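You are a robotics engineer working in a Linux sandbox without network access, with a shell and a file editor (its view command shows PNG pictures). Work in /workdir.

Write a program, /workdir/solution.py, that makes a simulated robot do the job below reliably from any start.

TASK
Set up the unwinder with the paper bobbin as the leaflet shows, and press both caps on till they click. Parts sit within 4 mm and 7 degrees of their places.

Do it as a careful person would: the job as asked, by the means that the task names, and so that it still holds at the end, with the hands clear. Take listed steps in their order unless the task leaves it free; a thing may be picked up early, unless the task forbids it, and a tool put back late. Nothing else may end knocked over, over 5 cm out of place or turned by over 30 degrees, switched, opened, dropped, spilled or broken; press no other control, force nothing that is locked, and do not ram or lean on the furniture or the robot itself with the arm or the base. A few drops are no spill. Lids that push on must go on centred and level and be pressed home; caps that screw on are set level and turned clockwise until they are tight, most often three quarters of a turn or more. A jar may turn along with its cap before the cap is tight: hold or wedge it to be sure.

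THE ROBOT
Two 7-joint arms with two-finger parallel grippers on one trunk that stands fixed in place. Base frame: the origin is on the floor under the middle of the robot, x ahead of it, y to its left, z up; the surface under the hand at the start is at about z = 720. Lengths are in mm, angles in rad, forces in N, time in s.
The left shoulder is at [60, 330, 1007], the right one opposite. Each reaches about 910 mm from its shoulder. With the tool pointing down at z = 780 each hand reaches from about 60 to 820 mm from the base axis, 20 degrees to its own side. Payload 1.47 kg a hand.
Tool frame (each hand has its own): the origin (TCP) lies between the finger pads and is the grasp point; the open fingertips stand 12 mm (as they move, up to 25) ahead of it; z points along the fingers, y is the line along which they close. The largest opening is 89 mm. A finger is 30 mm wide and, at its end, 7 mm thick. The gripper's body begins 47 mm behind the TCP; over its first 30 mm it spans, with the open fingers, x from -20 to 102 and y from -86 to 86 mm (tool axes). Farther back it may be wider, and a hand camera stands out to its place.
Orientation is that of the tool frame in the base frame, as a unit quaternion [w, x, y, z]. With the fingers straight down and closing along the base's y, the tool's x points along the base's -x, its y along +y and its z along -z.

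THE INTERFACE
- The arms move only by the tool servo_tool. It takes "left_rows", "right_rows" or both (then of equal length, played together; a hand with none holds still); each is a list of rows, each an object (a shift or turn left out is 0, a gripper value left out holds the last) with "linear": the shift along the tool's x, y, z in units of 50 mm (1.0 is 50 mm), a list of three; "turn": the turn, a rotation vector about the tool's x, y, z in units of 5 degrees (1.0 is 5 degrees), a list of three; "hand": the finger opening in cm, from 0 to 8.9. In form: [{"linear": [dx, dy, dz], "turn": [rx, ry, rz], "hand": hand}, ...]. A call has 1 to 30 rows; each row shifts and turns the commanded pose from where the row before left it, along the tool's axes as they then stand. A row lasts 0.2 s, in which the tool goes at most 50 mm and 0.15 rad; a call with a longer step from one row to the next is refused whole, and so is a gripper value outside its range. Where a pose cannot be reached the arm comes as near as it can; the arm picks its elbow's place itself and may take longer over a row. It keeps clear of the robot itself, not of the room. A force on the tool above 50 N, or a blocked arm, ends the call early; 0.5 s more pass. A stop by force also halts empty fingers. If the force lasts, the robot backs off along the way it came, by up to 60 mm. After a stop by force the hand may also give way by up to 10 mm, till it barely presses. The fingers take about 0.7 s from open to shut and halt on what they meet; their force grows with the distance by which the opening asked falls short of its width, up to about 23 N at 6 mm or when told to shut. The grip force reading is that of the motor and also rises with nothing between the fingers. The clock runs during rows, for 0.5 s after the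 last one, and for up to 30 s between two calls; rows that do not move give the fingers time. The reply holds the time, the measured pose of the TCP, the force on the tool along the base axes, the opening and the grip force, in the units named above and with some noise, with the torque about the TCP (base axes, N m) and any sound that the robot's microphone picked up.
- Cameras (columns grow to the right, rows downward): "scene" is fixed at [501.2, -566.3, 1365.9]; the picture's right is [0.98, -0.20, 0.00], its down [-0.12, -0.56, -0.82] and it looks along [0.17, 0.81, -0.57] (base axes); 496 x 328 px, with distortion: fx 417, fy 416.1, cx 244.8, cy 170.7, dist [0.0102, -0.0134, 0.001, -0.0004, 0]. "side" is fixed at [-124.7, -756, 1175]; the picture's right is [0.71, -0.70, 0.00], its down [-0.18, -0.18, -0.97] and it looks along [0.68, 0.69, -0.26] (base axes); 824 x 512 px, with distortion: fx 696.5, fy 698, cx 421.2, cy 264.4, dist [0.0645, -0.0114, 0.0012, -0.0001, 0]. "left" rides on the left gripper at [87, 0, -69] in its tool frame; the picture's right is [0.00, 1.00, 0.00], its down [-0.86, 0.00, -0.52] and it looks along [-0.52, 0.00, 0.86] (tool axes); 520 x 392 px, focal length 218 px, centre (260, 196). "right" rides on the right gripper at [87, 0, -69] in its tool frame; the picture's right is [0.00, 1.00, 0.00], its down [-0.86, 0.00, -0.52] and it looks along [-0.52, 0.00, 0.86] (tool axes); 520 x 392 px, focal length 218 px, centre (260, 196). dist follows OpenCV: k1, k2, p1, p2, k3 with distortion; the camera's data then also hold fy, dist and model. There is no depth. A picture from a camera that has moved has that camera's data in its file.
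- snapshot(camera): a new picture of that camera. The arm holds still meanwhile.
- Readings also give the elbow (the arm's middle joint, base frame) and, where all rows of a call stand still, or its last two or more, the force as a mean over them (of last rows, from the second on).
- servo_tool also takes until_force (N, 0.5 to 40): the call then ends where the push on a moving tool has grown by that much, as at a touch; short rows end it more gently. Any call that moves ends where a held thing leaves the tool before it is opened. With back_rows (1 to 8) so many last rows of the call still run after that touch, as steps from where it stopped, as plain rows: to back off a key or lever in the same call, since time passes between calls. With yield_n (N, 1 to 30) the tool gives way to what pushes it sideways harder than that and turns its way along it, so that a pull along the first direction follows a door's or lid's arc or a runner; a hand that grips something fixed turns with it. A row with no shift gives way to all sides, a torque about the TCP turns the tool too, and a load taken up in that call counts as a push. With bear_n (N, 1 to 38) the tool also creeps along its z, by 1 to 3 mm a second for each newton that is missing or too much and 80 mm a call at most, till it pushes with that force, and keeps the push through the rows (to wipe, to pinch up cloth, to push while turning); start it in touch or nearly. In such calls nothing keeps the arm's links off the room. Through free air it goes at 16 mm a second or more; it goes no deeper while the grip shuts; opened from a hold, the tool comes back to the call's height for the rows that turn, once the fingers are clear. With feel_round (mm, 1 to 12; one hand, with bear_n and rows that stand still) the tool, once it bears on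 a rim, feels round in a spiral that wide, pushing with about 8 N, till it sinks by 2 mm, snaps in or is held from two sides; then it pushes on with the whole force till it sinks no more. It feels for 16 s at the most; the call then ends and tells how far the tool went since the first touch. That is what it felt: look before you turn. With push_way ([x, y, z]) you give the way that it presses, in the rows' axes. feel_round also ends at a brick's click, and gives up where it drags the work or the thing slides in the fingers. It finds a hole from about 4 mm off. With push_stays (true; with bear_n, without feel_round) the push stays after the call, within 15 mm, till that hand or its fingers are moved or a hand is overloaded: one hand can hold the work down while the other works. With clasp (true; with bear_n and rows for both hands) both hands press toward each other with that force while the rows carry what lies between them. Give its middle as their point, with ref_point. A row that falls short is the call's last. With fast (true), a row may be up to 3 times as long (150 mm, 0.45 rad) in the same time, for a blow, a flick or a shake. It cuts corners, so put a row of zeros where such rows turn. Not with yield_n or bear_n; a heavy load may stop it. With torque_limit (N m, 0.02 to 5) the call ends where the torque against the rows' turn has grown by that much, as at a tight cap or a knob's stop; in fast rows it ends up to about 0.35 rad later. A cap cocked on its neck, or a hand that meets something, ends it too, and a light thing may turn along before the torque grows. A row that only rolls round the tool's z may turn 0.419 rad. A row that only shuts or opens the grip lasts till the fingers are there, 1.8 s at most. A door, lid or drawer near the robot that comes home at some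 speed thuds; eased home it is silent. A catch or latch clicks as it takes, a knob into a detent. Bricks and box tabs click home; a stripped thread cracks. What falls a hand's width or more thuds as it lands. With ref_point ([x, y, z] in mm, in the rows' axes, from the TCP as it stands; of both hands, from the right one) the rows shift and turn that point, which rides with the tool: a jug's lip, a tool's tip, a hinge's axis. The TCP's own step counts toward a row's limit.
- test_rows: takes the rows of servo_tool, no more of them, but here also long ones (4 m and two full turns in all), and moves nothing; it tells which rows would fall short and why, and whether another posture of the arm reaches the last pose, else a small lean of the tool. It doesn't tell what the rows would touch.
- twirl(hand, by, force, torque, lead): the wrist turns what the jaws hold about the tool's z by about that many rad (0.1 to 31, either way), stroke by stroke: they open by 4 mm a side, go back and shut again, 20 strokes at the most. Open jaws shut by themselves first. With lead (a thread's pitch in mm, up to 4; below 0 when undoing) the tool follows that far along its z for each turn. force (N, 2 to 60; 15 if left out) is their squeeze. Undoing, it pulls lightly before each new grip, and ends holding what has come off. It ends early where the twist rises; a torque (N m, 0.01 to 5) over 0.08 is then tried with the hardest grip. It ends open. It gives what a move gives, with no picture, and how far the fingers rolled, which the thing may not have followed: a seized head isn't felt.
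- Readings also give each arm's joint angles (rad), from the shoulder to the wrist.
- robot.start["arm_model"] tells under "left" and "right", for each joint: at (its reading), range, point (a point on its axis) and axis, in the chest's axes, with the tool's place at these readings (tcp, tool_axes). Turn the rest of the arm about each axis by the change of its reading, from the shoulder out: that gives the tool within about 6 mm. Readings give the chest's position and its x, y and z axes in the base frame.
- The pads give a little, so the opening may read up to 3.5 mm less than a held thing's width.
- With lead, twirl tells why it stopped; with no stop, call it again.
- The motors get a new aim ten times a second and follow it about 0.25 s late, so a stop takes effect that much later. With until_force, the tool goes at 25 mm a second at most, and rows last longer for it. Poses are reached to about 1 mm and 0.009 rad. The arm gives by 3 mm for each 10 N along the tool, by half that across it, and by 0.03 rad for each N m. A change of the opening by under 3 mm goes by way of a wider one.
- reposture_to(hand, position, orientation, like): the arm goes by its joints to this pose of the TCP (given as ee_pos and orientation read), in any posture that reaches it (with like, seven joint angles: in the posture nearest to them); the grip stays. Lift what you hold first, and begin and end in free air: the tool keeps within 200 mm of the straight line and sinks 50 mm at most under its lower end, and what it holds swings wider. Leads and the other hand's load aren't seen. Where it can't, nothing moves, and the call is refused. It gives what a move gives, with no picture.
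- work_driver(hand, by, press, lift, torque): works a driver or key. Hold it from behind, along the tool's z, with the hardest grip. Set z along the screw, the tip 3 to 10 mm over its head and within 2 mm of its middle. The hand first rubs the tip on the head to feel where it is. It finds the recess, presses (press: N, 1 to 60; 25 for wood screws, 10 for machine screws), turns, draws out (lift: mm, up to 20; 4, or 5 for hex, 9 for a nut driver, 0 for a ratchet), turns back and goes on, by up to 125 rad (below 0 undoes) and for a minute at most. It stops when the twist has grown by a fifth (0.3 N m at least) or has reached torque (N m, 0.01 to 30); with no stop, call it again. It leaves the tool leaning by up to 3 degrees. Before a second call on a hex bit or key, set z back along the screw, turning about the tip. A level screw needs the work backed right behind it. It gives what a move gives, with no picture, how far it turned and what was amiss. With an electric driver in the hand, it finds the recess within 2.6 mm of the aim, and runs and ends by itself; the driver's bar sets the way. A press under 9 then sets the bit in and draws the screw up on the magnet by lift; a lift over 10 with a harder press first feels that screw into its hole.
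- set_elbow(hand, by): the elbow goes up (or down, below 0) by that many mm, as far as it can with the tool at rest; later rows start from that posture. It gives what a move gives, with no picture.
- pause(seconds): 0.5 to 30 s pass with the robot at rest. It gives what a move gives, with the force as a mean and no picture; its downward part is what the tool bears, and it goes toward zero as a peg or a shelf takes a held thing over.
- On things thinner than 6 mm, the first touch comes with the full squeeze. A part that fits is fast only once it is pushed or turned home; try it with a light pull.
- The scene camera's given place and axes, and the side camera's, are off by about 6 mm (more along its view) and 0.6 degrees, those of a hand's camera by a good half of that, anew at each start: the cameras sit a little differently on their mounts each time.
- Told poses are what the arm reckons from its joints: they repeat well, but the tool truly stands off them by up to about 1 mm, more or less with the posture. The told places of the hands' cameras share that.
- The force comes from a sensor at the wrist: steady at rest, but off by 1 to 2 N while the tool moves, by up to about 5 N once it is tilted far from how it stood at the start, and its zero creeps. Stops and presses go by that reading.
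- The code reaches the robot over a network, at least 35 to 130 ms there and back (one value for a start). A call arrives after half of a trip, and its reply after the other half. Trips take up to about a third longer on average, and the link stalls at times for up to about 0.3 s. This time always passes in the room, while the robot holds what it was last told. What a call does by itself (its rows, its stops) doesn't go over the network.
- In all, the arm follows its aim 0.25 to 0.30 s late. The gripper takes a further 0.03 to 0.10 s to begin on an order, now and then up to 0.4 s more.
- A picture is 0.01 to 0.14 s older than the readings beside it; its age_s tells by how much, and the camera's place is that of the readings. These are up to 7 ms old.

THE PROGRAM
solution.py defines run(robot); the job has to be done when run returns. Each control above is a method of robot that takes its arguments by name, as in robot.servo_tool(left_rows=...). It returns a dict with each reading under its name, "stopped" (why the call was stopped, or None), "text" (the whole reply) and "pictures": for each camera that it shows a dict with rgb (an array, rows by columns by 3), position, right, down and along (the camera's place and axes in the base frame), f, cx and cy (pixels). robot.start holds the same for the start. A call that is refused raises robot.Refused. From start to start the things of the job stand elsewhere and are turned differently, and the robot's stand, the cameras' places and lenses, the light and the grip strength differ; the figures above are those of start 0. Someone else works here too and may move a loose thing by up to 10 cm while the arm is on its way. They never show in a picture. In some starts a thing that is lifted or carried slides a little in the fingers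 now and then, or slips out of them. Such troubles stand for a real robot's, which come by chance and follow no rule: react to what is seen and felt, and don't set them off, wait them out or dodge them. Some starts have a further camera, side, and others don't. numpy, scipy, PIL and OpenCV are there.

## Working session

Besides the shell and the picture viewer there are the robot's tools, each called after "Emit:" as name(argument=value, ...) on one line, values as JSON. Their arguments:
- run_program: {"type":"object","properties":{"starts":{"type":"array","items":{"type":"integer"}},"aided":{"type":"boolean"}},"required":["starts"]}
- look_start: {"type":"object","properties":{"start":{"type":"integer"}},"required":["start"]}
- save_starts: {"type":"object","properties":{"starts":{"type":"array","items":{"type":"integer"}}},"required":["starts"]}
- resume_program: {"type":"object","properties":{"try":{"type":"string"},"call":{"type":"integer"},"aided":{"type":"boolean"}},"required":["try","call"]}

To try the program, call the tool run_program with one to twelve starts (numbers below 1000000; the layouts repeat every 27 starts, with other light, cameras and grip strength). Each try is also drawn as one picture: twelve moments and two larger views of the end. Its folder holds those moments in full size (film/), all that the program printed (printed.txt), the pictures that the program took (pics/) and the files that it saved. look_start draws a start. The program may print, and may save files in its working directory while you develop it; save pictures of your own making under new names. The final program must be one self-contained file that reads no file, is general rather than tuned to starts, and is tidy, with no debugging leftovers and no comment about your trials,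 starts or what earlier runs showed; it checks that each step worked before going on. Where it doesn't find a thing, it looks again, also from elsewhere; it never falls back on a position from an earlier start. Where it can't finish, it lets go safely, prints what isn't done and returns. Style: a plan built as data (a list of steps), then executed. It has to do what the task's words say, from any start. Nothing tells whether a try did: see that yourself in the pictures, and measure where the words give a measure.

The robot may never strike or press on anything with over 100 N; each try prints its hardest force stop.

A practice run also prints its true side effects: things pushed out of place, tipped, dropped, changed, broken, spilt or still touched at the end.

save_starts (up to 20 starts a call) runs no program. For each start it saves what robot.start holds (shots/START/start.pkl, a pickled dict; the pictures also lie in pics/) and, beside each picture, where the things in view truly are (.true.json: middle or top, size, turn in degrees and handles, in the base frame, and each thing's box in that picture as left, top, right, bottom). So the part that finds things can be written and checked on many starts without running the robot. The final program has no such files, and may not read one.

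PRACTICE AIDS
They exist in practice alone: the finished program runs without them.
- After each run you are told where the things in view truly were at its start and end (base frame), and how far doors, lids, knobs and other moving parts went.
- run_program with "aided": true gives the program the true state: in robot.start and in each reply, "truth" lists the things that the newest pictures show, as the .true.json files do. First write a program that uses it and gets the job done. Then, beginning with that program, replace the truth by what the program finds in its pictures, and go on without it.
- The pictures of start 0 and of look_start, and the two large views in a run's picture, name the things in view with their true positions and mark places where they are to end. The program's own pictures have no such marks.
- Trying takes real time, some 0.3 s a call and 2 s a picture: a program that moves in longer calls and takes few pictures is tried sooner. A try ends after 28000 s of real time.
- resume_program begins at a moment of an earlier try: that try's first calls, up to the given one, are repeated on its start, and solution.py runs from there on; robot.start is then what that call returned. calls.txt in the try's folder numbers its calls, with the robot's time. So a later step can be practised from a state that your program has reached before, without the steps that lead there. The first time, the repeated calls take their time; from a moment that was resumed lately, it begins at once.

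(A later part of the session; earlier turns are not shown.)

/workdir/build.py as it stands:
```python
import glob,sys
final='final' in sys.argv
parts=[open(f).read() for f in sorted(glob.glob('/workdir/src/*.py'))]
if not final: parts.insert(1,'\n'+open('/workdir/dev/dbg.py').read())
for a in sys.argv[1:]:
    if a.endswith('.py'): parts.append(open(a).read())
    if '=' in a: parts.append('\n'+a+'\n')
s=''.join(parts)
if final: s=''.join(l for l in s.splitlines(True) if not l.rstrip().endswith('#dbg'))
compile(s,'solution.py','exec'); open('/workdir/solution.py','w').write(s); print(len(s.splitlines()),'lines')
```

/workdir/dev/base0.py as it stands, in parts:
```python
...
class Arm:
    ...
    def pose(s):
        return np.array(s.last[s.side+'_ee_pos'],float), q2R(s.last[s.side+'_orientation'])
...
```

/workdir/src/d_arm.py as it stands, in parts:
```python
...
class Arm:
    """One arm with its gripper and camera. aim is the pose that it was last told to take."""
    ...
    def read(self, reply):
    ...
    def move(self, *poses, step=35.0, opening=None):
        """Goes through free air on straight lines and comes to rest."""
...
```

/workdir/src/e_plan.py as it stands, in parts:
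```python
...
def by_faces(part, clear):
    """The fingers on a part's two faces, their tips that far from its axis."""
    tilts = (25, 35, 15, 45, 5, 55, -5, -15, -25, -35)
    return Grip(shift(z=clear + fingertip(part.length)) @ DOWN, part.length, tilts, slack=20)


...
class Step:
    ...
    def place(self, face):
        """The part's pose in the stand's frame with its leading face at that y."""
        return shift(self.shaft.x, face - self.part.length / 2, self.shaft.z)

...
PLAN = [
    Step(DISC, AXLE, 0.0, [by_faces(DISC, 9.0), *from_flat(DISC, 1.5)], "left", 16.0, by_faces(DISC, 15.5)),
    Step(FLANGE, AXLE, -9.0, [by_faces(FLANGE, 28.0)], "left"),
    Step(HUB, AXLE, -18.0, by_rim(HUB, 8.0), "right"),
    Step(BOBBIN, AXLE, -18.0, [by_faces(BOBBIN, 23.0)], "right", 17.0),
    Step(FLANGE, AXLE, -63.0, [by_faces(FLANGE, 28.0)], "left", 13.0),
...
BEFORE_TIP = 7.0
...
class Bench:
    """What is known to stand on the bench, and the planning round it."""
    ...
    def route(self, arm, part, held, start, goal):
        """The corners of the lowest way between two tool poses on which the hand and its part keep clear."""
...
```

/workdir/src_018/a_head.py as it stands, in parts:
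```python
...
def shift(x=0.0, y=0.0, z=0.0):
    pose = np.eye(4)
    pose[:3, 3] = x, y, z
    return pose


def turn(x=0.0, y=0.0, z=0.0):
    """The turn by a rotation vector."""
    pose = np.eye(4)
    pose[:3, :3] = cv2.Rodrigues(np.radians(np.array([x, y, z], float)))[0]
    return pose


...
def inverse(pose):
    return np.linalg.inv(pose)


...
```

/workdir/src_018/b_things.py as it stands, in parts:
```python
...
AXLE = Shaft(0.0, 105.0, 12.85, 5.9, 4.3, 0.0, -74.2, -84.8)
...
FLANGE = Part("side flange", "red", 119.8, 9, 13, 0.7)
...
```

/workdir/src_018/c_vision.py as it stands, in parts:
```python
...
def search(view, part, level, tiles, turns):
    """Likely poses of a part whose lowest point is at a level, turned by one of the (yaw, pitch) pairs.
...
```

Emit:
run_program(starts=[200,201,202,203,204,205,206,207,208,209,210,211])

```text
start 200: the program ran to its end; ended at 690 s after 384 calls; force stops 0; side effects: none; picture: runs/020_start200/film.png
truly, at the start (base frame, mm): brake disc middle [684.0, 478.0, 752.0], turned 160.0 degrees; side flange middle [785.0, 478.0, 787.0], turned 160.0 degrees; wooden hub middle [617.0, -64.0, 746.0], turned -111.0 degrees; paper bobbin middle [747.0, -53.0, 777.0], turned -111.0 degrees; side flange middle [761.0, 412.0, 787.0], turned 160.0 degrees; guide roller middle [632.0, 496.0, 740.0], turned 160.0 degrees; axle cap middle [681.0, -137.0, 742.0], turned 88.0 degrees; pin cap middle [617.0, -144.0, 738.0], turned -40.0 degrees
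truly, at the end (base frame, mm): brake disc middle [705.0, 201.0, 825.0], turned 180.0 degrees; side flange middle [705.0, 138.0, 824.0], turned 180.0 degrees; wooden hub middle [705.0, 165.0, 824.0], turned 0.0 degrees; paper bobbin middle [705.0, 166.0, 823.0], turned 0.0 degrees; side flange middle [705.0, 192.0, 825.0], turned -180.0 degrees; guide roller middle [613.0, 165.0, 782.0], turned 0.0 degrees; axle cap middle [705.0, 122.0, 825.0], turned 0.0 degrees; pin cap middle [613.0, 125.0, 782.0], turned 0.0 degrees; orange packet middle [655.0, -400.0, 728.0], turned -6.0 degrees
truly, parts that move: brown mailer left inner wall turns from 90 (shut) to 0 (open) degrees: 0 at the start, 0 to 0 on the way, 0 at the end; brown mailer left wall top turns from 90 (shut) to 0 (open) degrees: 0 at the start, 0 to 0 on the way, 0 at the end
side flange: it is not between the fingers

start 201: the program ran to its end; ended at 500 s after 284 calls; force stops 0; side effects: none; picture: runs/020_start201/film.png
truly, at the start (base frame, mm): brake disc middle [693.0, 317.0, 752.0], turned 146.0 degrees; side flange middle [791.0, 292.0, 787.0], turned 146.0 degrees; wooden hub middle [619.0, -176.0, 746.0], turned -126.0 degrees; paper bobbin middle [747.0, -199.0, 777.0], turned -126.0 degrees; side flange middle [751.0, 235.0, 787.0], turned 146.0 degrees; guide roller middle [647.0, 348.0, 740.0], turned 146.0 degrees; axle cap middle [662.0, -264.0, 742.0], turned 73.0 degrees; pin cap middle [598.0, -254.0, 738.0], turned -55.0 degrees
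truly, at the end (base frame, mm): brake disc middle [705.0, 51.0, 825.0], turned 180.0 degrees; side flange middle [705.0, -12.0, 825.0], turned 180.0 degrees; wooden hub middle [705.0, 15.0, 825.0], turned 0.0 degrees; paper bobbin middle [705.0, 16.0, 823.0], turned 0.0 degrees; side flange middle [705.0, 42.0, 825.0], turned 0.0 degrees; guide roller middle [613.0, 15.0, 782.0], turned 0.0 degrees; axle cap middle [705.0, -28.0, 825.0], turned 0.0 degrees; pin cap middle [613.0, -25.0, 782.0], turned 0.0 degrees
truly, parts that move: brown mailer left inner wall turns from 90 (shut) to 0 (open) degrees: 0 at the start, 0 to 0 on the way, 0 at the end

start 202: the program ran to its end; ended at 636 s after 355 calls; force stops 0; side effects: none; picture: runs/020_start202/film.png
truly, at the start (base frame, mm): brake disc middle [657.0, 276.0, 752.0], turned -175.0 degrees; side flange middle [749.0, 319.0, 787.0], turned -175.0 degrees; wooden hub middle [646.0, -143.0, 746.0], turned -131.0 degrees; paper bobbin middle [772.0, -176.0, 777.0], turned -131.0 degrees; side flange middle [755.0, 250.0, 787.0], turned -175.0 degrees; guide roller middle [603.0, 271.0, 740.0], turned -175.0 degrees; axle cap middle [682.0, -234.0, 742.0], turned 69.0 degrees; pin cap middle [619.0, -219.0, 738.0], turned -59.0 degrees; bobbin cradle middle [712.0, -193.0, 730.0], turned -102.0 degrees
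truly, at the end (base frame, mm): brake disc middle [705.0, 101.0, 824.0], turned 0.0 degrees; side flange middle [705.0, 38.0, 825.0], turned 180.0 degrees; wooden hub middle [705.0, 65.0, 824.0], turned 180.0 degrees; paper bobbin middle [705.0, 66.0, 823.0], turned 0.0 degrees; side flange middle [705.0, 92.0, 825.0], turned -180.0 degrees; guide roller middle [613.0, 65.0, 782.0], turned 0.0 degrees; axle cap middle [705.0, 22.0, 825.0], turned 0.0 degrees; pin cap middle [613.0, 25.0, 782.0], turned 0.0 degrees
wooden hub: it slipped out of the fingers

start 203: the program ran to its end; ended at 307 s after 172 calls; force stops 0; side effects: unw flange1 on the floor; picture: runs/020_start203/film.png
truly, at the start (base frame, mm): brake disc middle [661.0, 474.0, 752.0], turned 180.0 degrees; side flange middle [756.0, 508.0, 787.0], turned 180.0 degrees; wooden hub middle [591.0, -30.0, 746.0], turned -116.0 degrees; paper bobbin middle [721.0, -29.0, 777.0], turned -116.0 degrees; side flange middle [755.0, 438.0, 787.0], turned 180.0 degrees; guide roller middle [606.0, 474.0, 740.0], turned 180.0 degrees; axle cap middle [650.0, -108.0, 742.0], turned 84.0 degrees; pin cap middle [585.0, -111.0, 738.0], turned -44.0 degrees; bobbin cradle middle [667.0, -62.0, 730.0], turned -87.0 degrees; orange packet middle [655.0, -350.0, 728.0], turned -6.0 degrees
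truly, at the end (base frame, mm): brake disc middle [705.0, 251.0, 825.0], turned 0.0 degrees; side flange middle [756.0, 508.0, 787.0], turned -110.0 degrees; wooden hub middle [591.0, -30.0, 746.0], turned -116.0 degrees; paper bobbin middle [721.0, -29.0, 777.0], turned -116.0 degrees; side flange middle [127.0, 132.0, 105.0], turned 176.0 degrees; guide roller middle [606.0, 474.0, 740.0], turned -109.0 degrees; axle cap middle [650.0, -108.0, 742.0], turned 84.0 degrees; pin cap middle [585.0, -111.0, 738.0], turned -44.0 degrees; orange packet middle [655.0, -350.0, 728.0], turned -6.0 degrees; brown mailer left front ear middle [566.0, -547.0, 721.0], turned to -0.0 degrees (shut 90.0, open 0.0); brown mailer left inner wall middle [645.0, -478.0, 721.0], turned to 0.0 degrees (shut 90.0, open 0.0)
truly, parts that move: brown mailer left inner wall turns from 90 (shut) to 0 (open) degrees: 0 at the start, 0 to 0 on the way, 0 at the end; brown mailer left front ear turns from 90 (shut) to 0 (open) degrees: -0 at the start, -0 to -0 on the way, -0 at the end; brown mailer left wall top turns from 90 (shut) to 0 (open) degrees: 0 at the start, 0 to 0 on the way, 0 at the end; brown mailer left outer wall turns from 90 (shut) to 0 (open) degrees: -0 at the start, -0 to -0 on the way, -0 at the end; brown mailer left back ear turns from 90 (shut) to 0 (open) degrees: 0 at the start, 0 to 0 on the way, 0 at the end
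side flange: it is not between the fingers
Stopped: the side flange was not found. Not put on: side flange, wooden hub, paper bobbin, side flange, axle cap, guide roller, pin cap.

start 204: the program ran to its end; ended at 505 s after 271 calls; force stops 0; side effects: none; picture: runs/020_start204/film.png
truly, at the start (base frame, mm): brake disc middle [622.0, 373.0, 752.0], turned 180.0 degrees; side flange middle [717.0, 408.0, 787.0], turned 180.0 degrees; wooden hub middle [590.0, -213.0, 746.0], turned -97.0 degrees; paper bobbin middle [713.0, -170.0, 777.0], turned -97.0 degrees; side flange middle [717.0, 338.0, 787.0], turned 180.0 degrees; guide roller middle [567.0, 374.0, 740.0], turned 180.0 degrees; axle cap middle [671.0, -269.0, 742.0], turned 103.0 degrees; pin cap middle [610.0, -291.0, 738.0], turned -26.0 degrees; brown mailer left front ear middle [566.0, -697.0, 721.0], turned to -0.0 degrees (shut 90.0, open 0.0)
truly, at the end (base frame, mm): brake disc middle [705.0, 101.0, 824.0], turned 0.0 degrees; side flange middle [705.0, 38.0, 824.0], turned 0.0 degrees; wooden hub middle [705.0, 65.0, 824.0], turned 0.0 degrees; paper bobbin middle [705.0, 66.0, 823.0], turned 0.0 degrees; side flange middle [705.0, 92.0, 825.0], turned 0.0 degrees; guide roller middle [613.0, 65.0, 782.0], turned 0.0 degrees; axle cap middle [705.0, 22.0, 825.0], turned 0.0 degrees; pin cap middle [613.0, 25.0, 782.0], turned 0.0 degrees; flange rack middle [667.0, 373.0, 739.0], turned -90.0 degrees; bobbin cradle middle [673.0, -218.0, 730.0], turned -68.0 degrees
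truly, parts that move: brown mailer left front ear turns from 90 (shut) to 0 (open) degrees: -0 at the start, -0 to -0 on the way, -0 at the end

start 205: the program ran to its end; ended at 505 s after 292 calls; force stops 0; side effects: none; picture: runs/020_start205/film.png
truly, at the start (base frame, mm): brake disc middle [679.0, 304.0, 752.0], turned 156.0 degrees; side flange middle [780.0, 297.0, 787.0], turned 156.0 degrees; wooden hub middle [650.0, -82.0, 746.0], turned -138.0 degrees; paper bobbin middle [771.0, -130.0, 777.0], turned -138.0 degrees; side flange middle [751.0, 233.0, 787.0], turned 156.0 degrees; guide roller middle [629.0, 326.0, 740.0], turned 156.0 degrees; axle cap middle [675.0, -177.0, 742.0], turned 62.0 degrees; pin cap middle [614.0, -154.0, 738.0], turned -67.0 degrees; bobbin cradle middle [709.0, -140.0, 730.0], turned -109.0 degrees
truly, at the end (base frame, mm): brake disc middle [705.0, 51.0, 825.0], turned 0.0 degrees; side flange middle [705.0, -12.0, 824.0], turned 180.0 degrees; wooden hub middle [705.0, 15.0, 824.0], turned 0.0 degrees; paper bobbin middle [705.0, 16.0, 824.0], turned 0.0 degrees; side flange middle [705.0, 42.0, 825.0], turned 180.0 degrees; guide roller middle [613.0, 15.0, 782.0], turned 0.0 degrees; axle cap middle [705.0, -28.0, 825.0], turned 0.0 degrees; pin cap middle [613.0, -25.0, 782.0], turned 0.0 degrees

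start 206: the program ran to its end; ended at 614 s after 353 calls; force stops 0; side effects: none; picture: runs/020_start206/film.png
truly, at the start (base frame, mm): brake disc middle [715.0, 367.0, 752.0], turned 156.0 degrees; side flange middle [816.0, 361.0, 787.0], turned 156.0 degrees; wooden hub middle [594.0, -117.0, 746.0], turned -88.0 degrees; paper bobbin middle [709.0, -56.0, 777.0], turned -88.0 degrees; side flange middle [787.0, 297.0, 787.0], turned 156.0 degrees; guide roller middle [664.0, 390.0, 740.0], turned 156.0 degrees; axle cap middle [683.0, -159.0, 742.0], turned 111.0 degrees; pin cap middle [626.0, -191.0, 738.0], turned -17.0 degrees
truly, at the end (base frame, mm): brake disc middle [705.0, 151.0, 825.0], turned -1.0 degrees; side flange middle [705.0, 88.0, 825.0], turned 180.0 degrees; wooden hub middle [705.0, 115.0, 825.0], turned 0.0 degrees; paper bobbin middle [705.0, 116.0, 823.0], turned -1.0 degrees; side flange middle [705.0, 142.0, 825.0], turned 0.0 degrees; guide roller middle [613.0, 115.0, 782.0], turned -180.0 degrees; axle cap middle [705.0, 72.0, 825.0], turned 0.0 degrees; pin cap middle [613.0, 75.0, 782.0], turned 0.0 degrees; orange packet middle [655.0, -450.0, 728.0], turned -6.0 degrees
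truly, parts that move: brown mailer left inner wall turns from 90 (shut) to 0 (open) degrees: 0 at the start, 0 to 0 on the way, 0 at the end
guide roller: it slipped out of the fingers
guide roller: it is not between the fingers

start 207: the program ran to its end; ended at 481 s after 267 calls; force stops 0; side effects: none; picture: runs/020_start207/film.png
truly, at the start (base frame, mm): brake disc middle [627.0, 246.0, 752.0], turned -175.0 degrees; side flange middle [719.0, 290.0, 787.0], turned -175.0 degrees; wooden hub middle [611.0, -190.0, 746.0], turned -113.0 degrees; paper bobbin middle [741.0, -183.0, 777.0], turned -113.0 degrees; side flange middle [725.0, 220.0, 787.0], turned -175.0 degrees; guide roller middle [573.0, 241.0, 740.0], turned -175.0 degrees; axle cap middle [673.0, -265.0, 742.0], turned 87.0 degrees; pin cap middle [608.0, -270.0, 738.0], turned -42.0 degrees; bobbin cradle middle [689.0, -218.0, 730.0], turned -85.0 degrees
truly, at the end (base frame, mm): brake disc middle [705.0, 101.0, 824.0], turned 0.0 degrees; side flange middle [705.0, 38.0, 824.0], turned -180.0 degrees; wooden hub middle [705.0, 65.0, 825.0], turned 0.0 degrees; paper bobbin middle [705.0, 66.0, 823.0], turned 0.0 degrees; side flange middle [705.0, 92.0, 825.0], turned 0.0 degrees; guide roller middle [613.0, 65.0, 782.0], turned 0.0 degrees; axle cap middle [705.0, 22.0, 825.0], turned 0.0 degrees; pin cap middle [613.0, 25.0, 782.0], turned 0.0 degrees; flange rack middle [672.0, 250.0, 739.0], turned -85.0 degrees
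truly, parts that move: brown mailer left inner wall turns from 90 (shut) to 0 (open) degrees: 0 at the start, 0 to 0 on the way, 0 at the end; brown mailer left wall top turns from 90 (shut) to 0 (open) degrees: 0 at the start, 0 to 0 on the way, 0 at the end; brown mailer left outer wall turns from 90 (shut) to 0 (open) degrees: -0 at the start, -0 to -0 on the way, -0 at the end; brown mailer left back ear turns from 90 (shut) to 0 (open) degrees: 0 at the start, 0 to 0 on the way, 0 at the end; brown mailer left front ear turns from 90 (shut) to 0 (open) degrees: -0 at the start, -0 to -0 on the way, -0 at the end

start 208: the program ran to its end; ended at 484 s after 268 calls; force stops 0; side effects: none; picture: runs/020_start208/film.png
truly, at the start (base frame, mm): brake disc middle [697.0, 462.0, 752.0], turned -179.0 degrees; side flange middle [791.0, 498.0, 787.0], turned -179.0 degrees; wooden hub middle [614.0, 54.0, 746.0], turned -143.0 degrees; paper bobbin middle [730.0, -5.0, 777.0], turned -143.0 degrees; side flange middle [792.0, 428.0, 787.0], turned -179.0 degrees; guide roller middle [642.0, 461.0, 740.0], turned -179.0 degrees; axle cap middle [630.0, -42.0, 742.0], turned 56.0 degrees; pin cap middle [571.0, -14.0, 738.0], turned -72.0 degrees; flange rack middle [742.0, 462.0, 739.0], turned -89.0 degrees; bobbin cradle middle [667.0, -9.0, 730.0], turned -115.0 degrees
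truly, at the end (base frame, mm): brake disc middle [705.0, 201.0, 825.0], turned 0.0 degrees; side flange middle [705.0, 138.0, 825.0], turned 0.0 degrees; wooden hub middle [705.0, 165.0, 824.0], turned 0.0 degrees; paper bobbin middle [705.0, 166.0, 823.0], turned 0.0 degrees; side flange middle [705.0, 192.0, 825.0], turned 0.0 degrees; guide roller middle [613.0, 165.0, 782.0], turned 0.0 degrees; axle cap middle [705.0, 122.0, 825.0], turned 0.0 degrees; pin cap middle [613.0, 125.0, 782.0], turned 0.0 degrees; orange packet middle [655.0, -400.0, 728.0], turned -6.0 degrees
truly, parts that move: brown mailer left inner wall turns from 90 (shut) to 0 (open) degrees: 0 at the start, 0 to 0 on the way, 0 at the end

start 209: the program ran to its end; ended at 453 s after 263 calls; force stops 0; side effects: none; picture: runs/020_start209/film.png
truly, at the start (base frame, mm): brake disc middle [615.0, 432.0, 752.0], turned -178.0 degrees; side flange middle [708.0, 470.0, 787.0], turned -178.0 degrees; wooden hub middle [616.0, 39.0, 746.0], turned -140.0 degrees; paper bobbin middle [735.0, -13.0, 777.0], turned -140.0 degrees; side flange middle [711.0, 401.0, 787.0], turned -178.0 degrees; guide roller middle [560.0, 430.0, 740.0], turned -178.0 degrees; axle cap middle [637.0, -57.0, 742.0], turned 60.0 degrees; pin cap middle [577.0, -32.0, 738.0], turned -68.0 degrees; flange rack middle [660.0, 434.0, 739.0], turned -88.0 degrees; bobbin cradle middle [673.0, -21.0, 730.0], turned -111.0 degrees
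truly, at the end (base frame, mm): brake disc middle [705.0, 201.0, 824.0], turned 0.0 degrees; side flange middle [705.0, 138.0, 825.0], turned 180.0 degrees; wooden hub middle [705.0, 165.0, 824.0], turned 0.0 degrees; paper bobbin middle [705.0, 166.0, 823.0], turned 0.0 degrees; side flange middle [705.0, 192.0, 825.0], turned 0.0 degrees; guide roller middle [613.0, 165.0, 782.0], turned 0.0 degrees; axle cap middle [705.0, 122.0, 825.0], turned 0.0 degrees; pin cap middle [613.0, 125.0, 782.0], turned 0.0 degrees; orange packet middle [655.0, -400.0, 728.0], turned -6.0 degrees; flange rack middle [660.0, 434.0, 739.0], turned -88.0 degrees

start 210: the program ran to its end; ended at 473 s after 267 calls; force stops 0; side effects: none; picture: runs/020_start210/film.png
truly, at the start (base frame, mm): brake disc middle [609.0, 328.0, 752.0], turned 178.0 degrees; side flange middle [705.0, 360.0, 787.0], turned 178.0 degrees; wooden hub middle [687.0, -113.0, 746.0], turned -141.0 degrees; paper bobbin middle [805.0, -167.0, 777.0], turned -141.0 degrees; side flange middle [703.0, 290.0, 787.0], turned 178.0 degrees; guide roller middle [554.0, 330.0, 740.0], turned 178.0 degrees; axle cap middle [707.0, -209.0, 742.0], turned 59.0 degrees; pin cap middle [647.0, -183.0, 738.0], turned -69.0 degrees; bobbin cradle middle [743.0, -174.0, 730.0], turned -112.0 degrees
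truly, at the end (base frame, mm): brake disc middle [705.0, 51.0, 824.0], turned 0.0 degrees; side flange middle [705.0, -12.0, 824.0], turned 180.0 degrees; wooden hub middle [705.0, 15.0, 825.0], turned 0.0 degrees; paper bobbin middle [705.0, 16.0, 823.0], turned 0.0 degrees; side flange middle [705.0, 42.0, 825.0], turned 0.0 degrees; guide roller middle [613.0, 15.0, 782.0], turned 0.0 degrees; axle cap middle [705.0, -28.0, 825.0], turned 0.0 degrees; pin cap middle [613.0, -25.0, 782.0], turned 0.0 degrees; flange rack middle [654.0, 327.0, 739.0], turned -92.0 degrees
truly, parts that move: brown mailer left inner wall turns from 90 (shut) to 0 (open) degrees: 0 at the start, 0 to 0 on the way, 0 at the end

start 211: the program ran to its end; ended at 1244 s after 688 calls; force stops 0; side effects: none; picture: runs/020_start211/film.png
truly, at the start (base frame, mm): brake disc middle [650.0, 365.0, 752.0], turned 177.0 degrees; side flange middle [747.0, 396.0, 787.0], turned 177.0 degrees; wooden hub middle [664.0, 6.0, 746.0], turned -116.0 degrees; paper bobbin middle [794.0, 6.0, 777.0], turned -116.0 degrees; side flange middle [743.0, 326.0, 787.0], turned 177.0 degrees; guide roller middle [595.0, 368.0, 740.0], turned 177.0 degrees; axle cap middle [722.0, -73.0, 742.0], turned 84.0 degrees; pin cap middle [657.0, -75.0, 738.0], turned -45.0 degrees
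truly, at the end (base frame, mm): brake disc middle [705.0, 201.0, 824.0], turned 0.0 degrees; side flange middle [705.0, 138.0, 825.0], turned 0.0 degrees; wooden hub middle [705.0, 165.0, 824.0], turned 0.0 degrees; paper bobbin middle [705.0, 166.0, 824.0], turned 0.0 degrees; side flange middle [705.0, 192.0, 825.0], turned 180.0 degrees; guide roller middle [613.0, 165.0, 782.0], turned 0.0 degrees; axle cap middle [705.0, 122.0, 825.0], turned 0.0 degrees; pin cap middle [688.0, 172.0, 731.0], turned 73.0 degrees; orange packet middle [658.0, -401.0, 728.0], turned -6.0 degrees
truly, parts that move: brown mailer left inner wall turns from 90 (shut) to 0 (open) degrees: 0 at the start, 0 to 0 on the way, 0 at the end; brown mailer left wall top turns from 90 (shut) to 0 (open) degrees: 0 at the start, 0 to 0 on the way, 0 at the end; brown mailer left outer wall turns from 90 (shut) to 0 (open) degrees: -0 at the start, -0 to -0 on the way, -0 at the end; brown mailer left front ear turns from 90 (shut) to 0 (open) degrees: -0 at the start, -0 to -0 on the way, -0 at the end; brown mailer left back ear turns from 90 (shut) to 0 (open) degrees: 0 at the start, 0 to 0 on the way, 0 at the end; brown mailer left lid wing turns from 90 (shut) to 0 (open) degrees: 0 at the start, 0 to 0 on the way, 0 at the end; brown mailer back wall turns from 90 (shut) to 0 (open) degrees: -0 at the start, -0 to -0 on the way, -0 at the end; brown mailer front wall turns from 90 (shut) to 0 (open) degrees: 0 at the start, 0 to 0 on the way, 0 at the end
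side flange: it is not between the fingers
pin cap: it slipped out of the fingers
pin cap: the fingers met something on their way to it
pin cap: the fingers met something on their way to it
pin cap: the fingers met something on their way to it
pin cap: the right arm did not get where it was sent
pin cap: the fingers met something on their way to it
pin cap: the fingers met something on their way to it
pin cap: the fingers met something on their way to it
pin cap: the fingers met something on their way to it
Stopped: the pin cap could not be put on. Not put on: pin cap.
```

```bash
cd /workdir; for s in 200 203 211; do echo == $s; t=$(grep "TROUBLE" runs/020_start$s/log.txt | head -1 | awk '{print $1}'); awk -v t=$t '$1>=t-22 && $1<=t+2' runs/020_start$s/log.txt | sed 's/ j \[[^]]*\]//' | cut -c1-170 | grep -v view; done; W=150 dev/lg 020_start203 | tail -22
```

```text
== 200
 347.2    . l [736.5 495.6 899. ] F [-1.  -0.6 -0.4] w 28.9  
 347.2 hover side flange left [ -8.6 -23.5 -20. ] 25 [785.5 477.5 786.1 -20.1   0.2] [-0.3 -0.1 -1.6] [ 0.2 -0.  -0. ] 0.61 true [nan nan nan] (0, 0, 0)
 349.3    . l [746.7 491.1 875. ] F [-1.4 -0.7 -0.2] w 28.9  
 353.3    . l [764.7 485.5 834.1] F [-1.  -0.5 -0.2] w 28.9  
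 354.5    . l [764.7 485.4 834.1] F [-1.1 -0.6 -0.5] w 28.9  
 355.8    . l [764.7 485.4 834.1] F [-1.3 -0.6 -0.2] w 8.9  
 355.8 gripped 8.9 9 [ 0.1 -0.5 -0.1]
 357.6    . l [764.2 485.  849.7] F [-0.9 -0.4 -1.2] w 8.9  
 359.2    . l [764.  484.7 879.2] F [-1.1 -0.7 -1.1] w 8.9  
 359.2 in hand [0.4 0.  1.2] [-0.5  0.   0.1] 0.75 true [nan nan nan]
 359.2 route 133.71 140.18
 367.5    . l [682.1 110.1 888.1] F [-1.3 -0.3 -0.2] w 0.0  
 367.5 TROUBLE it is not between the fingers
 368.4    . l [681.7 110.5 890.2] F [-0.9 -0.8  0.4] w 0.0 stopped in row 2 (left hand): the held thing left the tool; the commanded pose is now the measured one 
== 203
 109.0    . l [730.2 395.5 980. ] F [0.  0.4 0.2] w 15.5  
 110.6    . l [729.4 394.8 907.8] F [0.  0.5 0.7] w 28.9  
 112.5    . l [702.4 438.9 899.1] F [-0.4 -0.3 -0.1] w 28.9  
 112.5 hover side flange left [ -0.2 -25.   -0.5] 25 [755.5 438.  787.5  -0.4   0. ] [ 0.7 -0.6 -0.2] [0.  0.  0.1] 0.48 true [nan nan nan] (0, 0, 0)
 114.7    . l [714.2 437.8 875.9] F [-0.5 -0.5 -0.3] w 28.9  
 118.5    . l [732.8 437.7 835.7] F [-0.5  0.  -0.1] w 28.9  
 119.8    . l [732.7 437.7 835.8] F [-0.5 -0.3 -0.4] w 28.9  
 120.8    . l [733.3 438.1 835.6] F [-0.9 -0.3 -0.1] w 8.9  
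 120.8 gripped 8.9 9 [ 0.2  0.  -0.1]
 122.6    . l [733.4 438.  850.4] F [-0.5 -0.3 -0.7] w 8.9  
 124.2    . l [733.  437.9 880.4] F [-0.2 -0.3 -0.8] w 8.9  
 124.2 in hand [-0.9  0.1  0.2] [ 0.3 -0.  -0.4] 0.79 true [nan nan nan]
 124.2 route 96.62 103.64
 130.5    . l [682.5 159.6 888.9] F [-0.6 -0.3 -0.1] w 0.0  heard: thud
 130.5 TROUBLE it is not between the fingers
 131.3    . l [682.3 159.7 888.7] F [-0.7 -0.3  0. ] w 0.0 stopped in row 1 (left hand): the held thing left the tool; the commanded pose is now the measured one heard: t
 132.5    . l [682.5 159.6 888.9] F [-0.4 -0.4 -0.4] w 0.0  
 132.5 seated side flange [ -0.6 -23.8   0.3] [0.2 0.  1. ] 0.0
== 211
 106.8    . l [720.7 281.9 980.6] F [-0.2  0.   0.1] w 15.6  
 108.5    . l [720.4 282.4 908.8] F [-0.3 -0.1  0.3] w 28.8  
 110.4    . l [693.6 327.4 899. ] F [ 0.  -0.4  0.1] w 28.8  
 110.4 hover side flange left [ -1.1 -25.   -2.5] 25 [744.5 326.1 787.7  -2.5  -0. ] [-0.5  0.9  0. ] [-0.  0. -0.] 0.56 true [nan nan nan] (0, 0, 0)
 112.8    . l [703.1 328.  876.3] F [-0.2 -0.1  0. ] w 28.8  
 116.8    . l [722.5 327.1 836. ] F [-0.1 -0.2  0.2] w 28.8  
 118.1    . l [722.4 327.1 836.1] F [ 0.  -0.4  0. ] w 28.8  
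 119.3    . l [722.4 327.1 836. ] F [-0.1 -0.2  0.1] w 9.2  
 119.3 gripped 9.2 9 [ 0.3 -0.  -0.3]
 121.2    . l [721.8 327.1 850.9] F [-0.1 -0.2 -0.7] w 9.2  
 122.8    . l [722.4 327.1 880.9] F [-0.2  0.  -0.8] w 9.2  
 122.8 in hand [ 0.9 -0.   2. ] [0.  0.  0.1] 0.85 true [nan nan nan]
 122.8 route 96.56 102.36
 128.7    . l [683.7 109.2 889.9] F [ 0.  -0.1  0.1] w 0.0  
 128.7 TROUBLE it is not between the fingers
 129.5    . l [682.9 110.  890.7] F [-0.3  0.5  0.7] w 0.0 stopped in row 2 (left hand): the held thing left the tool; the commanded pose is now the measured one 
 112.5 hover side flange left [ -0.2 -25.   -0.5] 25 [755.5 438.  787.5  -0.4   0. ] [ 0.7 -0.6 -0.2] [0.  0.  0.1] 0.48 true [nan nan nan] (0, 0, 0)
 120.8 gripped 8.9 9 [ 0.2  0.  -0.1]
 124.2 in hand [-0.9  0.1  0.2] [ 0.3 -0.  -0.4] 0.79 true [nan nan nan]
 124.2 route 96.62 103.64
 130.5    . l [682.5 159.6 888.9] F [-0.6 -0.3 -0.1] w 0.0  heard: thud
 130.5 TROUBLE it is not between the fingers
 131.3    . l [682.3 159.7 888.7] F [-0.7 -0.3  0. ] w 0.0 stopped in row 1 (left hand): the held thing left the tool; the commanded pose is now the m
 132.5 seated side flange [ -0.6 -23.8   0.3] [0.2 0.  1. ] 0.0
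 138.0 seated side flange [0.  2.9 0. ] [18.2 -0.   1.6] 0.0
 145.5 seated side flange [0.  0.4 0. ] [-14.6   0.    1.4] 0.0
 152.2   cand side flange (([717.1, -19.1, 778. ,  61.6,  28.8]), 0.12) (([ 699.8,   36.9,  780.8, -177.7,   26.7]), 0.07) (([601.6,   2. , 783.9, -56
 158.9   cand side flange (([739.1, 511.8, 783.9,  15.9,   0. ]), 0.07) (([817.1, 513.2, 783.9,   4.7,   0. ]), 0.0)
 164.8   cand side flange (([ 783.6,  472.2,  780.6, -175.7,   24.6]), 0.06) (([744.6, 505. , 783.9, -10.3,  -0. ]), 0.0)
 179.8   cand side flange (([698.6,   1.3, 783.9,  -0.5,  -0. ]), 0.05) (([623.5,  -1. , 783.9,   2.5,   0. ]), 0.04) (([598. , -52.8, 780. ,  86.3,  
 186.3   cand side flange (([757.3, 433.3, 778.8,  45.9,  20.1]), 0.28) (([950.4, 353.8, 767.4,  30.2,  48.3]), 0.2) (([922.2, 308.6, 779.8,  44.5,  2
 215.2 examine side flange 4 [778.1 472.2 787.7  59.4   0. ] 0.12 true [nan nan nan] None 
 237.3 refused it found no way there; nothing moved
 250.2 examine side flange 4 [959.5 332.5 779.9  22.1  -0. ] 0.11 true [nan nan nan] None 
 282.2 examine side flange 4 [929.7 310.4 787.7 -67.9   0. ] 0.13 true [nan nan nan] None 
 294.2   cand side flange (([ 754.6,  476.2,  765.1, -151.5,   50.6]), 0.29)
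 303.2   cand side flange (([590. , -92.8, 783.9,  77.8,  -0. ]), 0.05) (([616.5, -36.1, 765.7,   9.4,  47.5]), 0.03)
 303.2 GIVE UP the side flange was not found
```

```bash
cd /workdir && t=$(grep "TROUBLE it slipped" runs/020_start211/log.txt | head -1 | awk '{print $1}'); awk -v t=$t '$1>=t-22 && $1<=t+2' runs/020_start211/log.txt | sed 's/ j \[[^]]*\]//' | cut -c1-170 | grep -v view;  W=170 dev/lg 020_start211 | awk -v t=$t '$1>t' | grep -v cand | sed 's/true \[nan nan nan\]//' | head -60
```

```text
 503.6    . r [ 657.6 -147.3  980.4] F [-0.1  0.   0. ] w 88.8  
 505.5    . r [ 657.5 -147.8  846.3] F [-0.2 -0.1 -0.3] w 33.2  
 507.4    . r [656.4 -85.  827.9] F [-0.7 -0.2 -0.8] w 33.2  
 507.4 hover pin cap right [  0.    0.  -87.6] 25 [656.8 -75.3 738.3   0.7   0. ] [ 0.5 -0.6 -0. ] [-0.   0.  -1.7] 0.52 true [nan nan nan] (0, 0, 0)
 507.4 hollow [0.044, 0.014]
 509.7    . r [656.6 -85.5 803.3] F [-0.4  0.  -0.4] w 33.2  
 513.7    . r [656.8 -85.1 758.3] F [-0.4 -0.1 -0.4] w 33.2  
 515.0    . r [656.8 -85.1 758.5] F [-0.6  0.1 -0.5] w 33.2  
 516.2    . r [656.8 -85.1 758.5] F [-0.6 -0.1 -0.5] w 20.4  
 516.2 gripped 20.4 21.0 [-0.2  0.2 -0.7]
 518.1    . r [657.1 -85.5 772.9] F [-0.4 -0.1 -0.7] w 20.4  
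 519.8    . r [656.9 -85.3 803.1] F [-0.4 -0.1 -0.8] w 20.4  
 519.8 in hand [-0.   0.   0.1] [-0. -0. -0.] 0.67 true [nan nan nan]
 519.8 route 0.75 2.8
 523.2    . r [606.1  96.8 803.1] F [-0.6  0.3 -0.8] w 0.0 stopped in row 12 (right hand): the held thing left the tool; the commanded pose is now the measured one 
 524.4    . r [606.3  96.5 803.3] F [-0.4  0.2 -0.8] w 0.0  
 524.4 TROUBLE it slipped out of the fingers
 526.5 seated pin cap [0. 0. 0.] [0. 0. 0.] 0.0
 532.6 seated pin cap [-0.1  8.5  0. ] [ 0.1 -0.   0.1] 0.01
 538.2 seated pin cap [-0.  -1.4 -0. ] [-0. -0.  0.] 0.0
 584.5 examine pin cap 4 [ 692.4 -388.   730.5  173.8    0. ] 0.48  None [0.0, -0.01, -0.0, 0.02]
 598.9 hover pin cap right [-0.   0.  83.8] 25 [ 691.9 -386.6  731.   175.     5.1] [-0.4  1.4  0.5] [5.1 0.1 1.1] 0.23  (0, 0, 0)
 598.9 hollow [0.0, 0.011]
 606.4 TROUBLE the fingers met something on their way to it
 634.6 examine pin cap 4 [ 693.  -388.1  730.5  174.9   -0. ] 0.45  None [0.0, -0.02, -0.0, 0.03]
 648.7 hover pin cap right [ 0.  -0.  84.9] 25 [ 692.2 -387.4  728.9  175.1    4.9] [-0.8  0.6 -1.6] [4.9 0.  0.1] 0.23  (0, 0, 0)
 648.7 hollow [0.0, 0.011]
 656.2 TROUBLE the fingers met something on their way to it
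 684.5 examine pin cap 4 [ 689.8 -421.5  730.5  172.6    0. ] 0.38  None [0.0, -0.01, 0.0, 0.09]
 699.0 hover pin cap right [-0.   0.  82.6] 25 [ 692.5 -387.3  730.5   -5.4   -0. ] [ 2.7 34.2 -0. ] [0. 0. 2.] 0.29  (0, 0, 0)
 699.0 hollow [0.0, 0.007]
 726.5 examine pin cap 4 [ 693.2 -388.3  730.5   -6.    -0. ] 0.41  None [-0.0, 0.02, 0.0, -0.02]
 739.5 hover pin cap right [ -0.   0. -96.] 25 [ 693.2 -387.1  725.4   -5.    16.3] [ 0.1  1.2 -5.1] [16.3  0.1  0.9] 0.21  (0, 0, 0)
 739.5 hollow [0.014, 0.002]
 746.6 spots -300 74 8
 753.1 hover pin cap right [  1.3  -0.1 -95. ] 0.0 [ 695.2 -389.   728.    84.1   -2.1] [ 2.  -1.9  2.6] [-1.8 -1.8 89.7] 0.3  (0, 0, 0)
 753.1 hollow [0.0, 0.0]
 762.5 hover pin cap right [-0.2 -2.1 -5.9] 25 [ 698.9 -392.   738.3   89.    -0. ] [ 3.7 -3.  10.3] [3.4 0.1 4.2] 0.26  (0, 0, 0)
 762.5 hollow [-0.022, 0.009]
 788.9 examine pin cap 4 [ 693.2 -387.9  730.5   -4.     0. ] 0.35  None [0.0, 0.02, 0.0, -0.01]
 802.4 hover pin cap right [  0.  -0. -94.] 25 [ 693.9 -389.4  728.1   76.5   -8.3] [ 0.7 -1.4 -2.4] [-6.9 -5.8 80.4] 0.26  (0, 0, 0)
 802.4 hollow [0.001, 0.001]
 811.8 hover pin cap right [ -1.9  -8.  -13.5] 25 [ 691.7 -390.3  731.6   83.7   11.4] [-2.2 -0.9  3.5] [19.6  1.3  7.3] 0.29  (0, 0, 0)
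 811.8 hollow [0.002, 0.001]
 819.6 spots -300 74 8
 825.7 hover pin cap right [-0.4 -3.6 -6.3] 0.0 [ 692.9 -391.   734.7   87.2   15.7] [ 1.2 -0.8  3.1] [4.3 0.1 3.5] 0.32  (0, 0, 0)
 825.7 hollow [0.001, 0.0]
 833.9 TROUBLE the fingers met something on their way to it
 860.9 examine pin cap 4 [ 693.1 -391.8  733.3   88.5  -21.3] 0.32  None [0.01, 0.0, -0.0, 0.0]
 874.2 hover pin cap right [ -0.6 -21.3  -1.5] 25 [ 695.1 -391.7  738.3   85.2    0. ] [2.  0.1 5. ] [21.2 -0.7 -3.6] 0.43  (0, 0, 0)
 874.2 hollow [0.001, 0.001]
 882.3 hover pin cap right [ 0.4  5.  -4.8] 25 [ 697.7 -391.6  745.2   84.    11.7] [2.5 0.1 6.9] [11.6 -0.2 -1.6] 0.3  (0, 0, 0)
 882.3 hollow [0.0, 0.012]
 884.0 not arrived [-5.2  0.3  7. ] [-0.1 -4.1  0.3]
 885.1 TROUBLE the right arm did not get where it was sent
 912.6 examine pin cap 4 [ 690.1 -420.5  730.5  173.2    0. ] 0.34  None [0.0, -0.01, 0.0, 0.05]
 926.7 hover pin cap right [-0.   0.  83.2] 25 [ 694.8 -390.2  738.3   84.1    0. ] [ 4.7 30.3  7.8] [  0.   -0.  -89.2] 0.31  (0, 0, 0)
 926.7 hollow [0.0, 0.0]
 953.2 examine pin cap 4 [ 693.7 -388.3  730.5  174.9   -0. ] 0.42  None [-0.0, -0.02, -0.0, 0.02]
 967.0 hover pin cap right [ 0.  -0.  84.9] 25 [ 693.2 -387.5  728.6  174.6    5.8] [-0.5  0.8 -1.9] [ 5.8 -0.  -0.3] 0.26  (0, 0, 0)
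 967.0 hollow [0.0, 0.01]
 974.6 TROUBLE the fingers met something on their way to it
1002.9 examine pin cap 4 [ 693.8 -388.3  730.5  174.4   -0. ] 0.42  None [0.0, -0.02, -0.0, 0.03]
1016.4 hover pin cap right [ 0.  -0.  84.4] 25 [ 693.1 -387.1  730.4  175.6    5.5] [-0.6  1.2 -0.1] [5.5 0.1 1.2] 0.18  (0, 0, 0)
1016.4 hollow [0.0, 0.01]
1023.9 TROUBLE the fingers met something on their way to it
1052.5 examine pin cap 4 [ 694.4 -388.4  730.5  174.3   -0. ] 0.41  None [0.0, -0.02, -0.0, 0.03]
1066.3 hover pin cap right [ 0.  -0.  84.3] 25 [ 693.7 -387.6  730.5  173.9    0. ] [-0.6  0.8 -0. ] [ 0.  -0.  -0.3] 0.24  (0, 0, 0)
1066.3 hollow [0.001, 0.017]
1074.2 TROUBLE the fingers met something on their way to it
1102.7 examine pin cap 4 [ 694.9 -388.5  730.5  174.1   -0. ] 0.47  None [0.0, -0.02, -0.0, 0.02]
1116.5 spots -300 74 8
1122.6 hover pin cap right [ -1.5 -14.9  -5.9] 0.0 [ 695.6 -392.6  738.3   83.4    0. ] [ 0.8 -4.1  7.7] [-0.  -0.  89.3] 0.33  (0, 0, 0)
1122.6 hollow [-0.005, -0.002]
1149.5 examine pin cap 4 [ 694.4 -392.1  733.3   -6.8  -25.7] 0.31  None [0.01, 0.03, 0.01, -0.0]
1162.4 hover pin cap right [-25.6   3.  -96.8] 25 [ 696.  -391.   730.5   84.5   -0. ] [ 1.6  1.2 -2.7] [  2.   -2.  -88.9] 0.23  (0, 0, 0)
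1162.4 hollow [-0.0, 0.0]
```

```bash
cd /workdir && python3 - <<'E'
import glob,re,numpy as np
for f in sorted(glob.glob('runs/01[2-7]*/log.txt')+glob.glob('runs/020*/log.txt')):
    L=open(f).read().split('\n'); part=None
    for i,l in enumerate(L):
        m=re.search(r'hover (.*?) (left|right)',l)
        if m: part=m.group(1)
        if 'gripped' in l: tg=float(l.split()[0]); ig=i; pg=re.search(r'\[(.*?)\]',L[i-1]).group(1)
        if 'TROUBLE' in l and ('not between' in l or 'slipped' in l):
            if any('DROP' in x for x in L[ig:i]): continue
            k=max(j for j in range(ig-1,i) if '   . ' in L[j] and (j==ig-1 or float(re.search(r' w ([\d.]+)',L[j]).group(1))>3))
            nxt=[x for x in L[k+1:i+1] if '   . ' in x]
            if not nxt: continue
            n=nxt[0]
            print(f[5:17],part[:10].ljust(10),'grip',pg,'| lastOK %.1f'%(float(L[k].split()[0])-tg),'| lost %.1f'%(float(n.split()[0])-tg),re.search(r'\[(.*?)\]',n).group(1),re.search(r'row \d+',n).group(0) if 'row' in n else 'END', 'thud' if 'thud' in n else '')
E
```

```text
Traceback (most recent call last):
  File "<stdin>", line 9, in <module>
NameError: name 'ig' is not defined. Did you mean: 'i'?
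```

```bash
cd /workdir && cat > dev/slips.py <<'E'
import glob,re,sys,numpy as np
for f in sorted(sum((glob.glob('runs/%s*/log.txt'%r) for r in sys.argv[1:]),[])):
    L=open(f).read().split('\n'); part=None; ig=None
    for i,l in enumerate(L):
        m=re.search(r'hover (.*?) (left|right)',l)
        if m: part=m.group(1)
        if 'gripped' in l: tg=float(l.split()[0]); ig=i; pg=re.search(r'\[(.*?)\]',L[i-1]).group(1)
        if ig and 'TROUBLE' in l and ('not between' in l or 'slipped' in l):
            if any('DROP' in x for x in L[ig:i]): continue
            ks=[j for j in range(ig-1,i) if '   . ' in L[j] and (j==ig-1 or float(re.search(r' w ([\d.]+)',L[j]).group(1))>3 and 'left the' not in L[j])]
            k=max(ks)
            nxt=[x for x in L[k+1:i+1] if '   . ' in x]
            if not nxt: continue
            n=nxt[0]
            print(f[5:17],part[:10].ljust(10),'grip',pg,'| ok %.1f'%(float(L[k].split()[0])-tg),'| lost %.1f'%(float(n.split()[0])-tg),re.search(r'\[(.*?)\]',n).group(1),re.search(r'row \d+',n).group(0) if 'row' in n else 'END', 'thud' if 'thud' in n else '')
E
python3 dev/slips.py 013 014 015 016 017 020
```

```text
015_start13/ brake disc grip 649.  275.2 784.2 | ok 3.5 | lost 9.3 690.7  10.2 870.7 END thud
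015_start13/ brake disc grip 691.6   8.9 774.8 | ok 0.0 | lost 3.1 666.8  10.1 805.4 END 
015_start13/ side flang grip 733.3 247.8 835.3 | ok 1.8 | lost 3.5 733.1 247.6 880.8 END 
015_start2/l brake disc grip 681.1 389.8 782.8 | ok 3.7 | lost 10.5 692.8  11.2 871.9 END thud
015_start2/l side flang grip 769.2 381.8 845.5 | ok 3.6 | lost 8.5  749.1  309.5 1020.1 row 11 
015_start2/l axle cap   grip 763.2 385.3 840.1 | ok 52.5 | lost 53.9  724.7 -150.4  756.  row 1 
015_start24/ pin cap    grip  597.9 -152.1  758.4 | ok 3.4 | lost 6.8  599.9 -131.6  829.2 row 10 
016_start16/ side flang grip 759.9 305.6 835.5 | ok 3.5 | lost 7.2  750.4  260.7 1015.  row 10 
016_start16/ side flang grip 750.  310.8 831.3 | ok 3.5 | lost 11.5 682.5 -39.5 889.5 END thud
016_start2/l brake disc grip 679.9 389.4 782.5 | ok 3.7 | lost 11.5 691.   10.1 871.  row 25 thud
016_start2/l guide roll grip 644.2 408.6 757.3 | ok 3.7 | lost 9.5 624.  190.3 899.2 row 15 thud
016_start24/ pin cap    grip  621.  -225.9  758.3 | ok 3.5 | lost 6.7 604.9 -75.3 801.8 row 10 
016_start24/ pin cap    grip  706.6 -257.1  750.3 | ok 3.5 | lost 10.5 618.9 -80.5 803.5 row 28 
017_start102 brake disc grip 600.5 328.4 784.8 | ok 3.6 | lost 6.7 610.8 287.  926.8 row 8 
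017_start102 side flang grip 683.8 360.9 835.1 | ok 3.5 | lost 12.0 683.1 -40.1 892.7 row 30 thud
017_start102 side flang grip 647.8 -32.9 816.9 | ok 3.6 | lost 8.4  662.4 -343.4  865.9 row 19 
017_start102 side flang grip  795.6 -433.8  826.6 | ok 3.6 | lost 7.8  727.1 -199.6  881.1 row 14 
017_start102 side flang grip  739.  -273.8  758.6 | ok 3.6 | lost 6.7  720.3 -335.2  844.7 row 9 
017_start107 brake disc grip 693.3 317.8 782.4 | ok 1.9 | lost 3.8 693.1 317.9 827.2 row 5 
017_start110 guide roll grip 643.1 410.  758.3 | ok 3.5 | lost 8.9 623.1 189.7 900.  row 15 thud
017_start111 wooden hub grip  687.2 -229.9  757.7 | ok 3.5 | lost 7.9 701.3 -59.9 835.4 END 
020_start200 side flang grip 764.7 485.4 834.1 | ok 3.4 | lost 11.7 682.1 110.1 888.1 END 
020_start202 wooden hub grip  646.3 -145.1  758.  | ok 3.6 | lost 7.5 701.4 -10.4 835.4 row 10 
020_start203 side flang grip 733.3 438.1 835.6 | ok 3.4 | lost 9.7 682.5 159.6 888.9 END thud
020_start206 guide roll grip 665.4 390.5 758.1 | ok 3.4 | lost 7.5 660.7 380.1 911.4 row 8 
020_start206 guide roll grip 664.8 390.9 762.8 | ok 1.8 | lost 3.4 664.4 390.8 807.6 END 
020_start211 side flang grip 722.4 327.1 836.  | ok 3.5 | lost 9.4 683.7 109.2 889.9 END 
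020_start211 pin cap    grip 656.8 -85.1 758.5 | ok 3.6 | lost 7.0 606.1  96.8 803.1 row 12 
```

```bash
cd /workdir && grep -n " 12[2-9]\.\| 13[01]\." runs/020_start203/calls.txt; cat > dev/x1.py <<'E'

def run(robot):
    arm = Arm(robot, 'left') if 'arm_model' in robot.start else None
    start = arm.pose
    held = inverse(by_faces(FLANGE, 28).pose)
    b = Bench(shift(705.3, 255.9, 720), 735); b.mounted = PLAN[:1]
    goal = b.stand @ PLAN[1].place(AXLE.tip - BEFORE_TIP - 25) @ turn(y=-25) @ inverse(held)
    corners = b.route(arm, FLANGE, held, arm.aim, goal)
    try:
        arm.move(*corners, shift(z=15) @ goal, step=25)
    except Trouble as e: print(e)
    print(arm.pose[:3, 3], arm.width, arm.force)
E
python3 build.py dev/x1.py
```

```text
77:77 122.6 s servo_tool
78:78 124.2 s servo_tool
79:79 124.3 s snapshot
80:80 130.5 s servo_tool
81:81 131.3 s servo_tool
1829 lines
```

Emit:
resume_program(try="020_start203", call=79)

```text
start 203: the program ran to its end; ended at 132 s after 2 calls; force stops 0; side effects: none; picture: runs/021_start203/film.png
truly, at the start (base frame, mm): brake disc middle [661.0, 474.0, 752.0], turned 180.0 degrees; side flange middle [756.0, 508.0, 787.0], turned 180.0 degrees; wooden hub middle [591.0, -30.0, 746.0], turned -116.0 degrees; paper bobbin middle [721.0, -29.0, 777.0], turned -116.0 degrees; side flange middle [755.0, 438.0, 787.0], turned 180.0 degrees; guide roller middle [606.0, 474.0, 740.0], turned 180.0 degrees; axle cap middle [650.0, -108.0, 742.0], turned 84.0 degrees; pin cap middle [585.0, -111.0, 738.0], turned -44.0 degrees; bobbin cradle middle [667.0, -62.0, 730.0], turned -87.0 degrees; orange packet middle [655.0, -350.0, 728.0], turned -6.0 degrees
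truly, at the end (base frame, mm): brake disc middle [705.0, 251.0, 825.0], turned 0.0 degrees; side flange middle [756.0, 508.0, 787.0], turned -110.0 degrees; wooden hub middle [591.0, -30.0, 746.0], turned -116.0 degrees; paper bobbin middle [721.0, -29.0, 777.0], turned -116.0 degrees; side flange middle [705.0, 134.0, 780.0], turned 3.0 degrees; guide roller middle [606.0, 474.0, 740.0], turned -109.0 degrees; axle cap middle [650.0, -108.0, 742.0], turned 84.0 degrees; pin cap middle [585.0, -111.0, 738.0], turned -44.0 degrees; bobbin cradle middle [667.0, -62.0, 730.0], turned -87.0 degrees; leaflet middle [989.0, 314.0, 853.0], turned -92.0 degrees; flange rack middle [706.0, 474.0, 739.0], turned -90.0 degrees; orange packet middle [655.0, -350.0, 728.0], turned -6.0 degrees; brown mailer left front ear middle [566.0, -547.0, 721.0], turned to -0.0 degrees (shut 90.0, open 0.0); brown mailer left inner wall middle [645.0, -478.0, 721.0], turned to 0.0 degrees (shut 90.0, open 0.0)
truly, parts that move: brown mailer left inner wall turns from 90 (shut) to 0 (open) degrees: 0 at the start, 0 to 0 on the way, 0 at the end; brown mailer left front ear turns from 90 (shut) to 0 (open) degrees: -0 at the start, -0 to -0 on the way, -0 at the end
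it slipped out of the fingers
[683.  134.9 887.8] 0.0 [-0.4 -0.4 -0.3]
```

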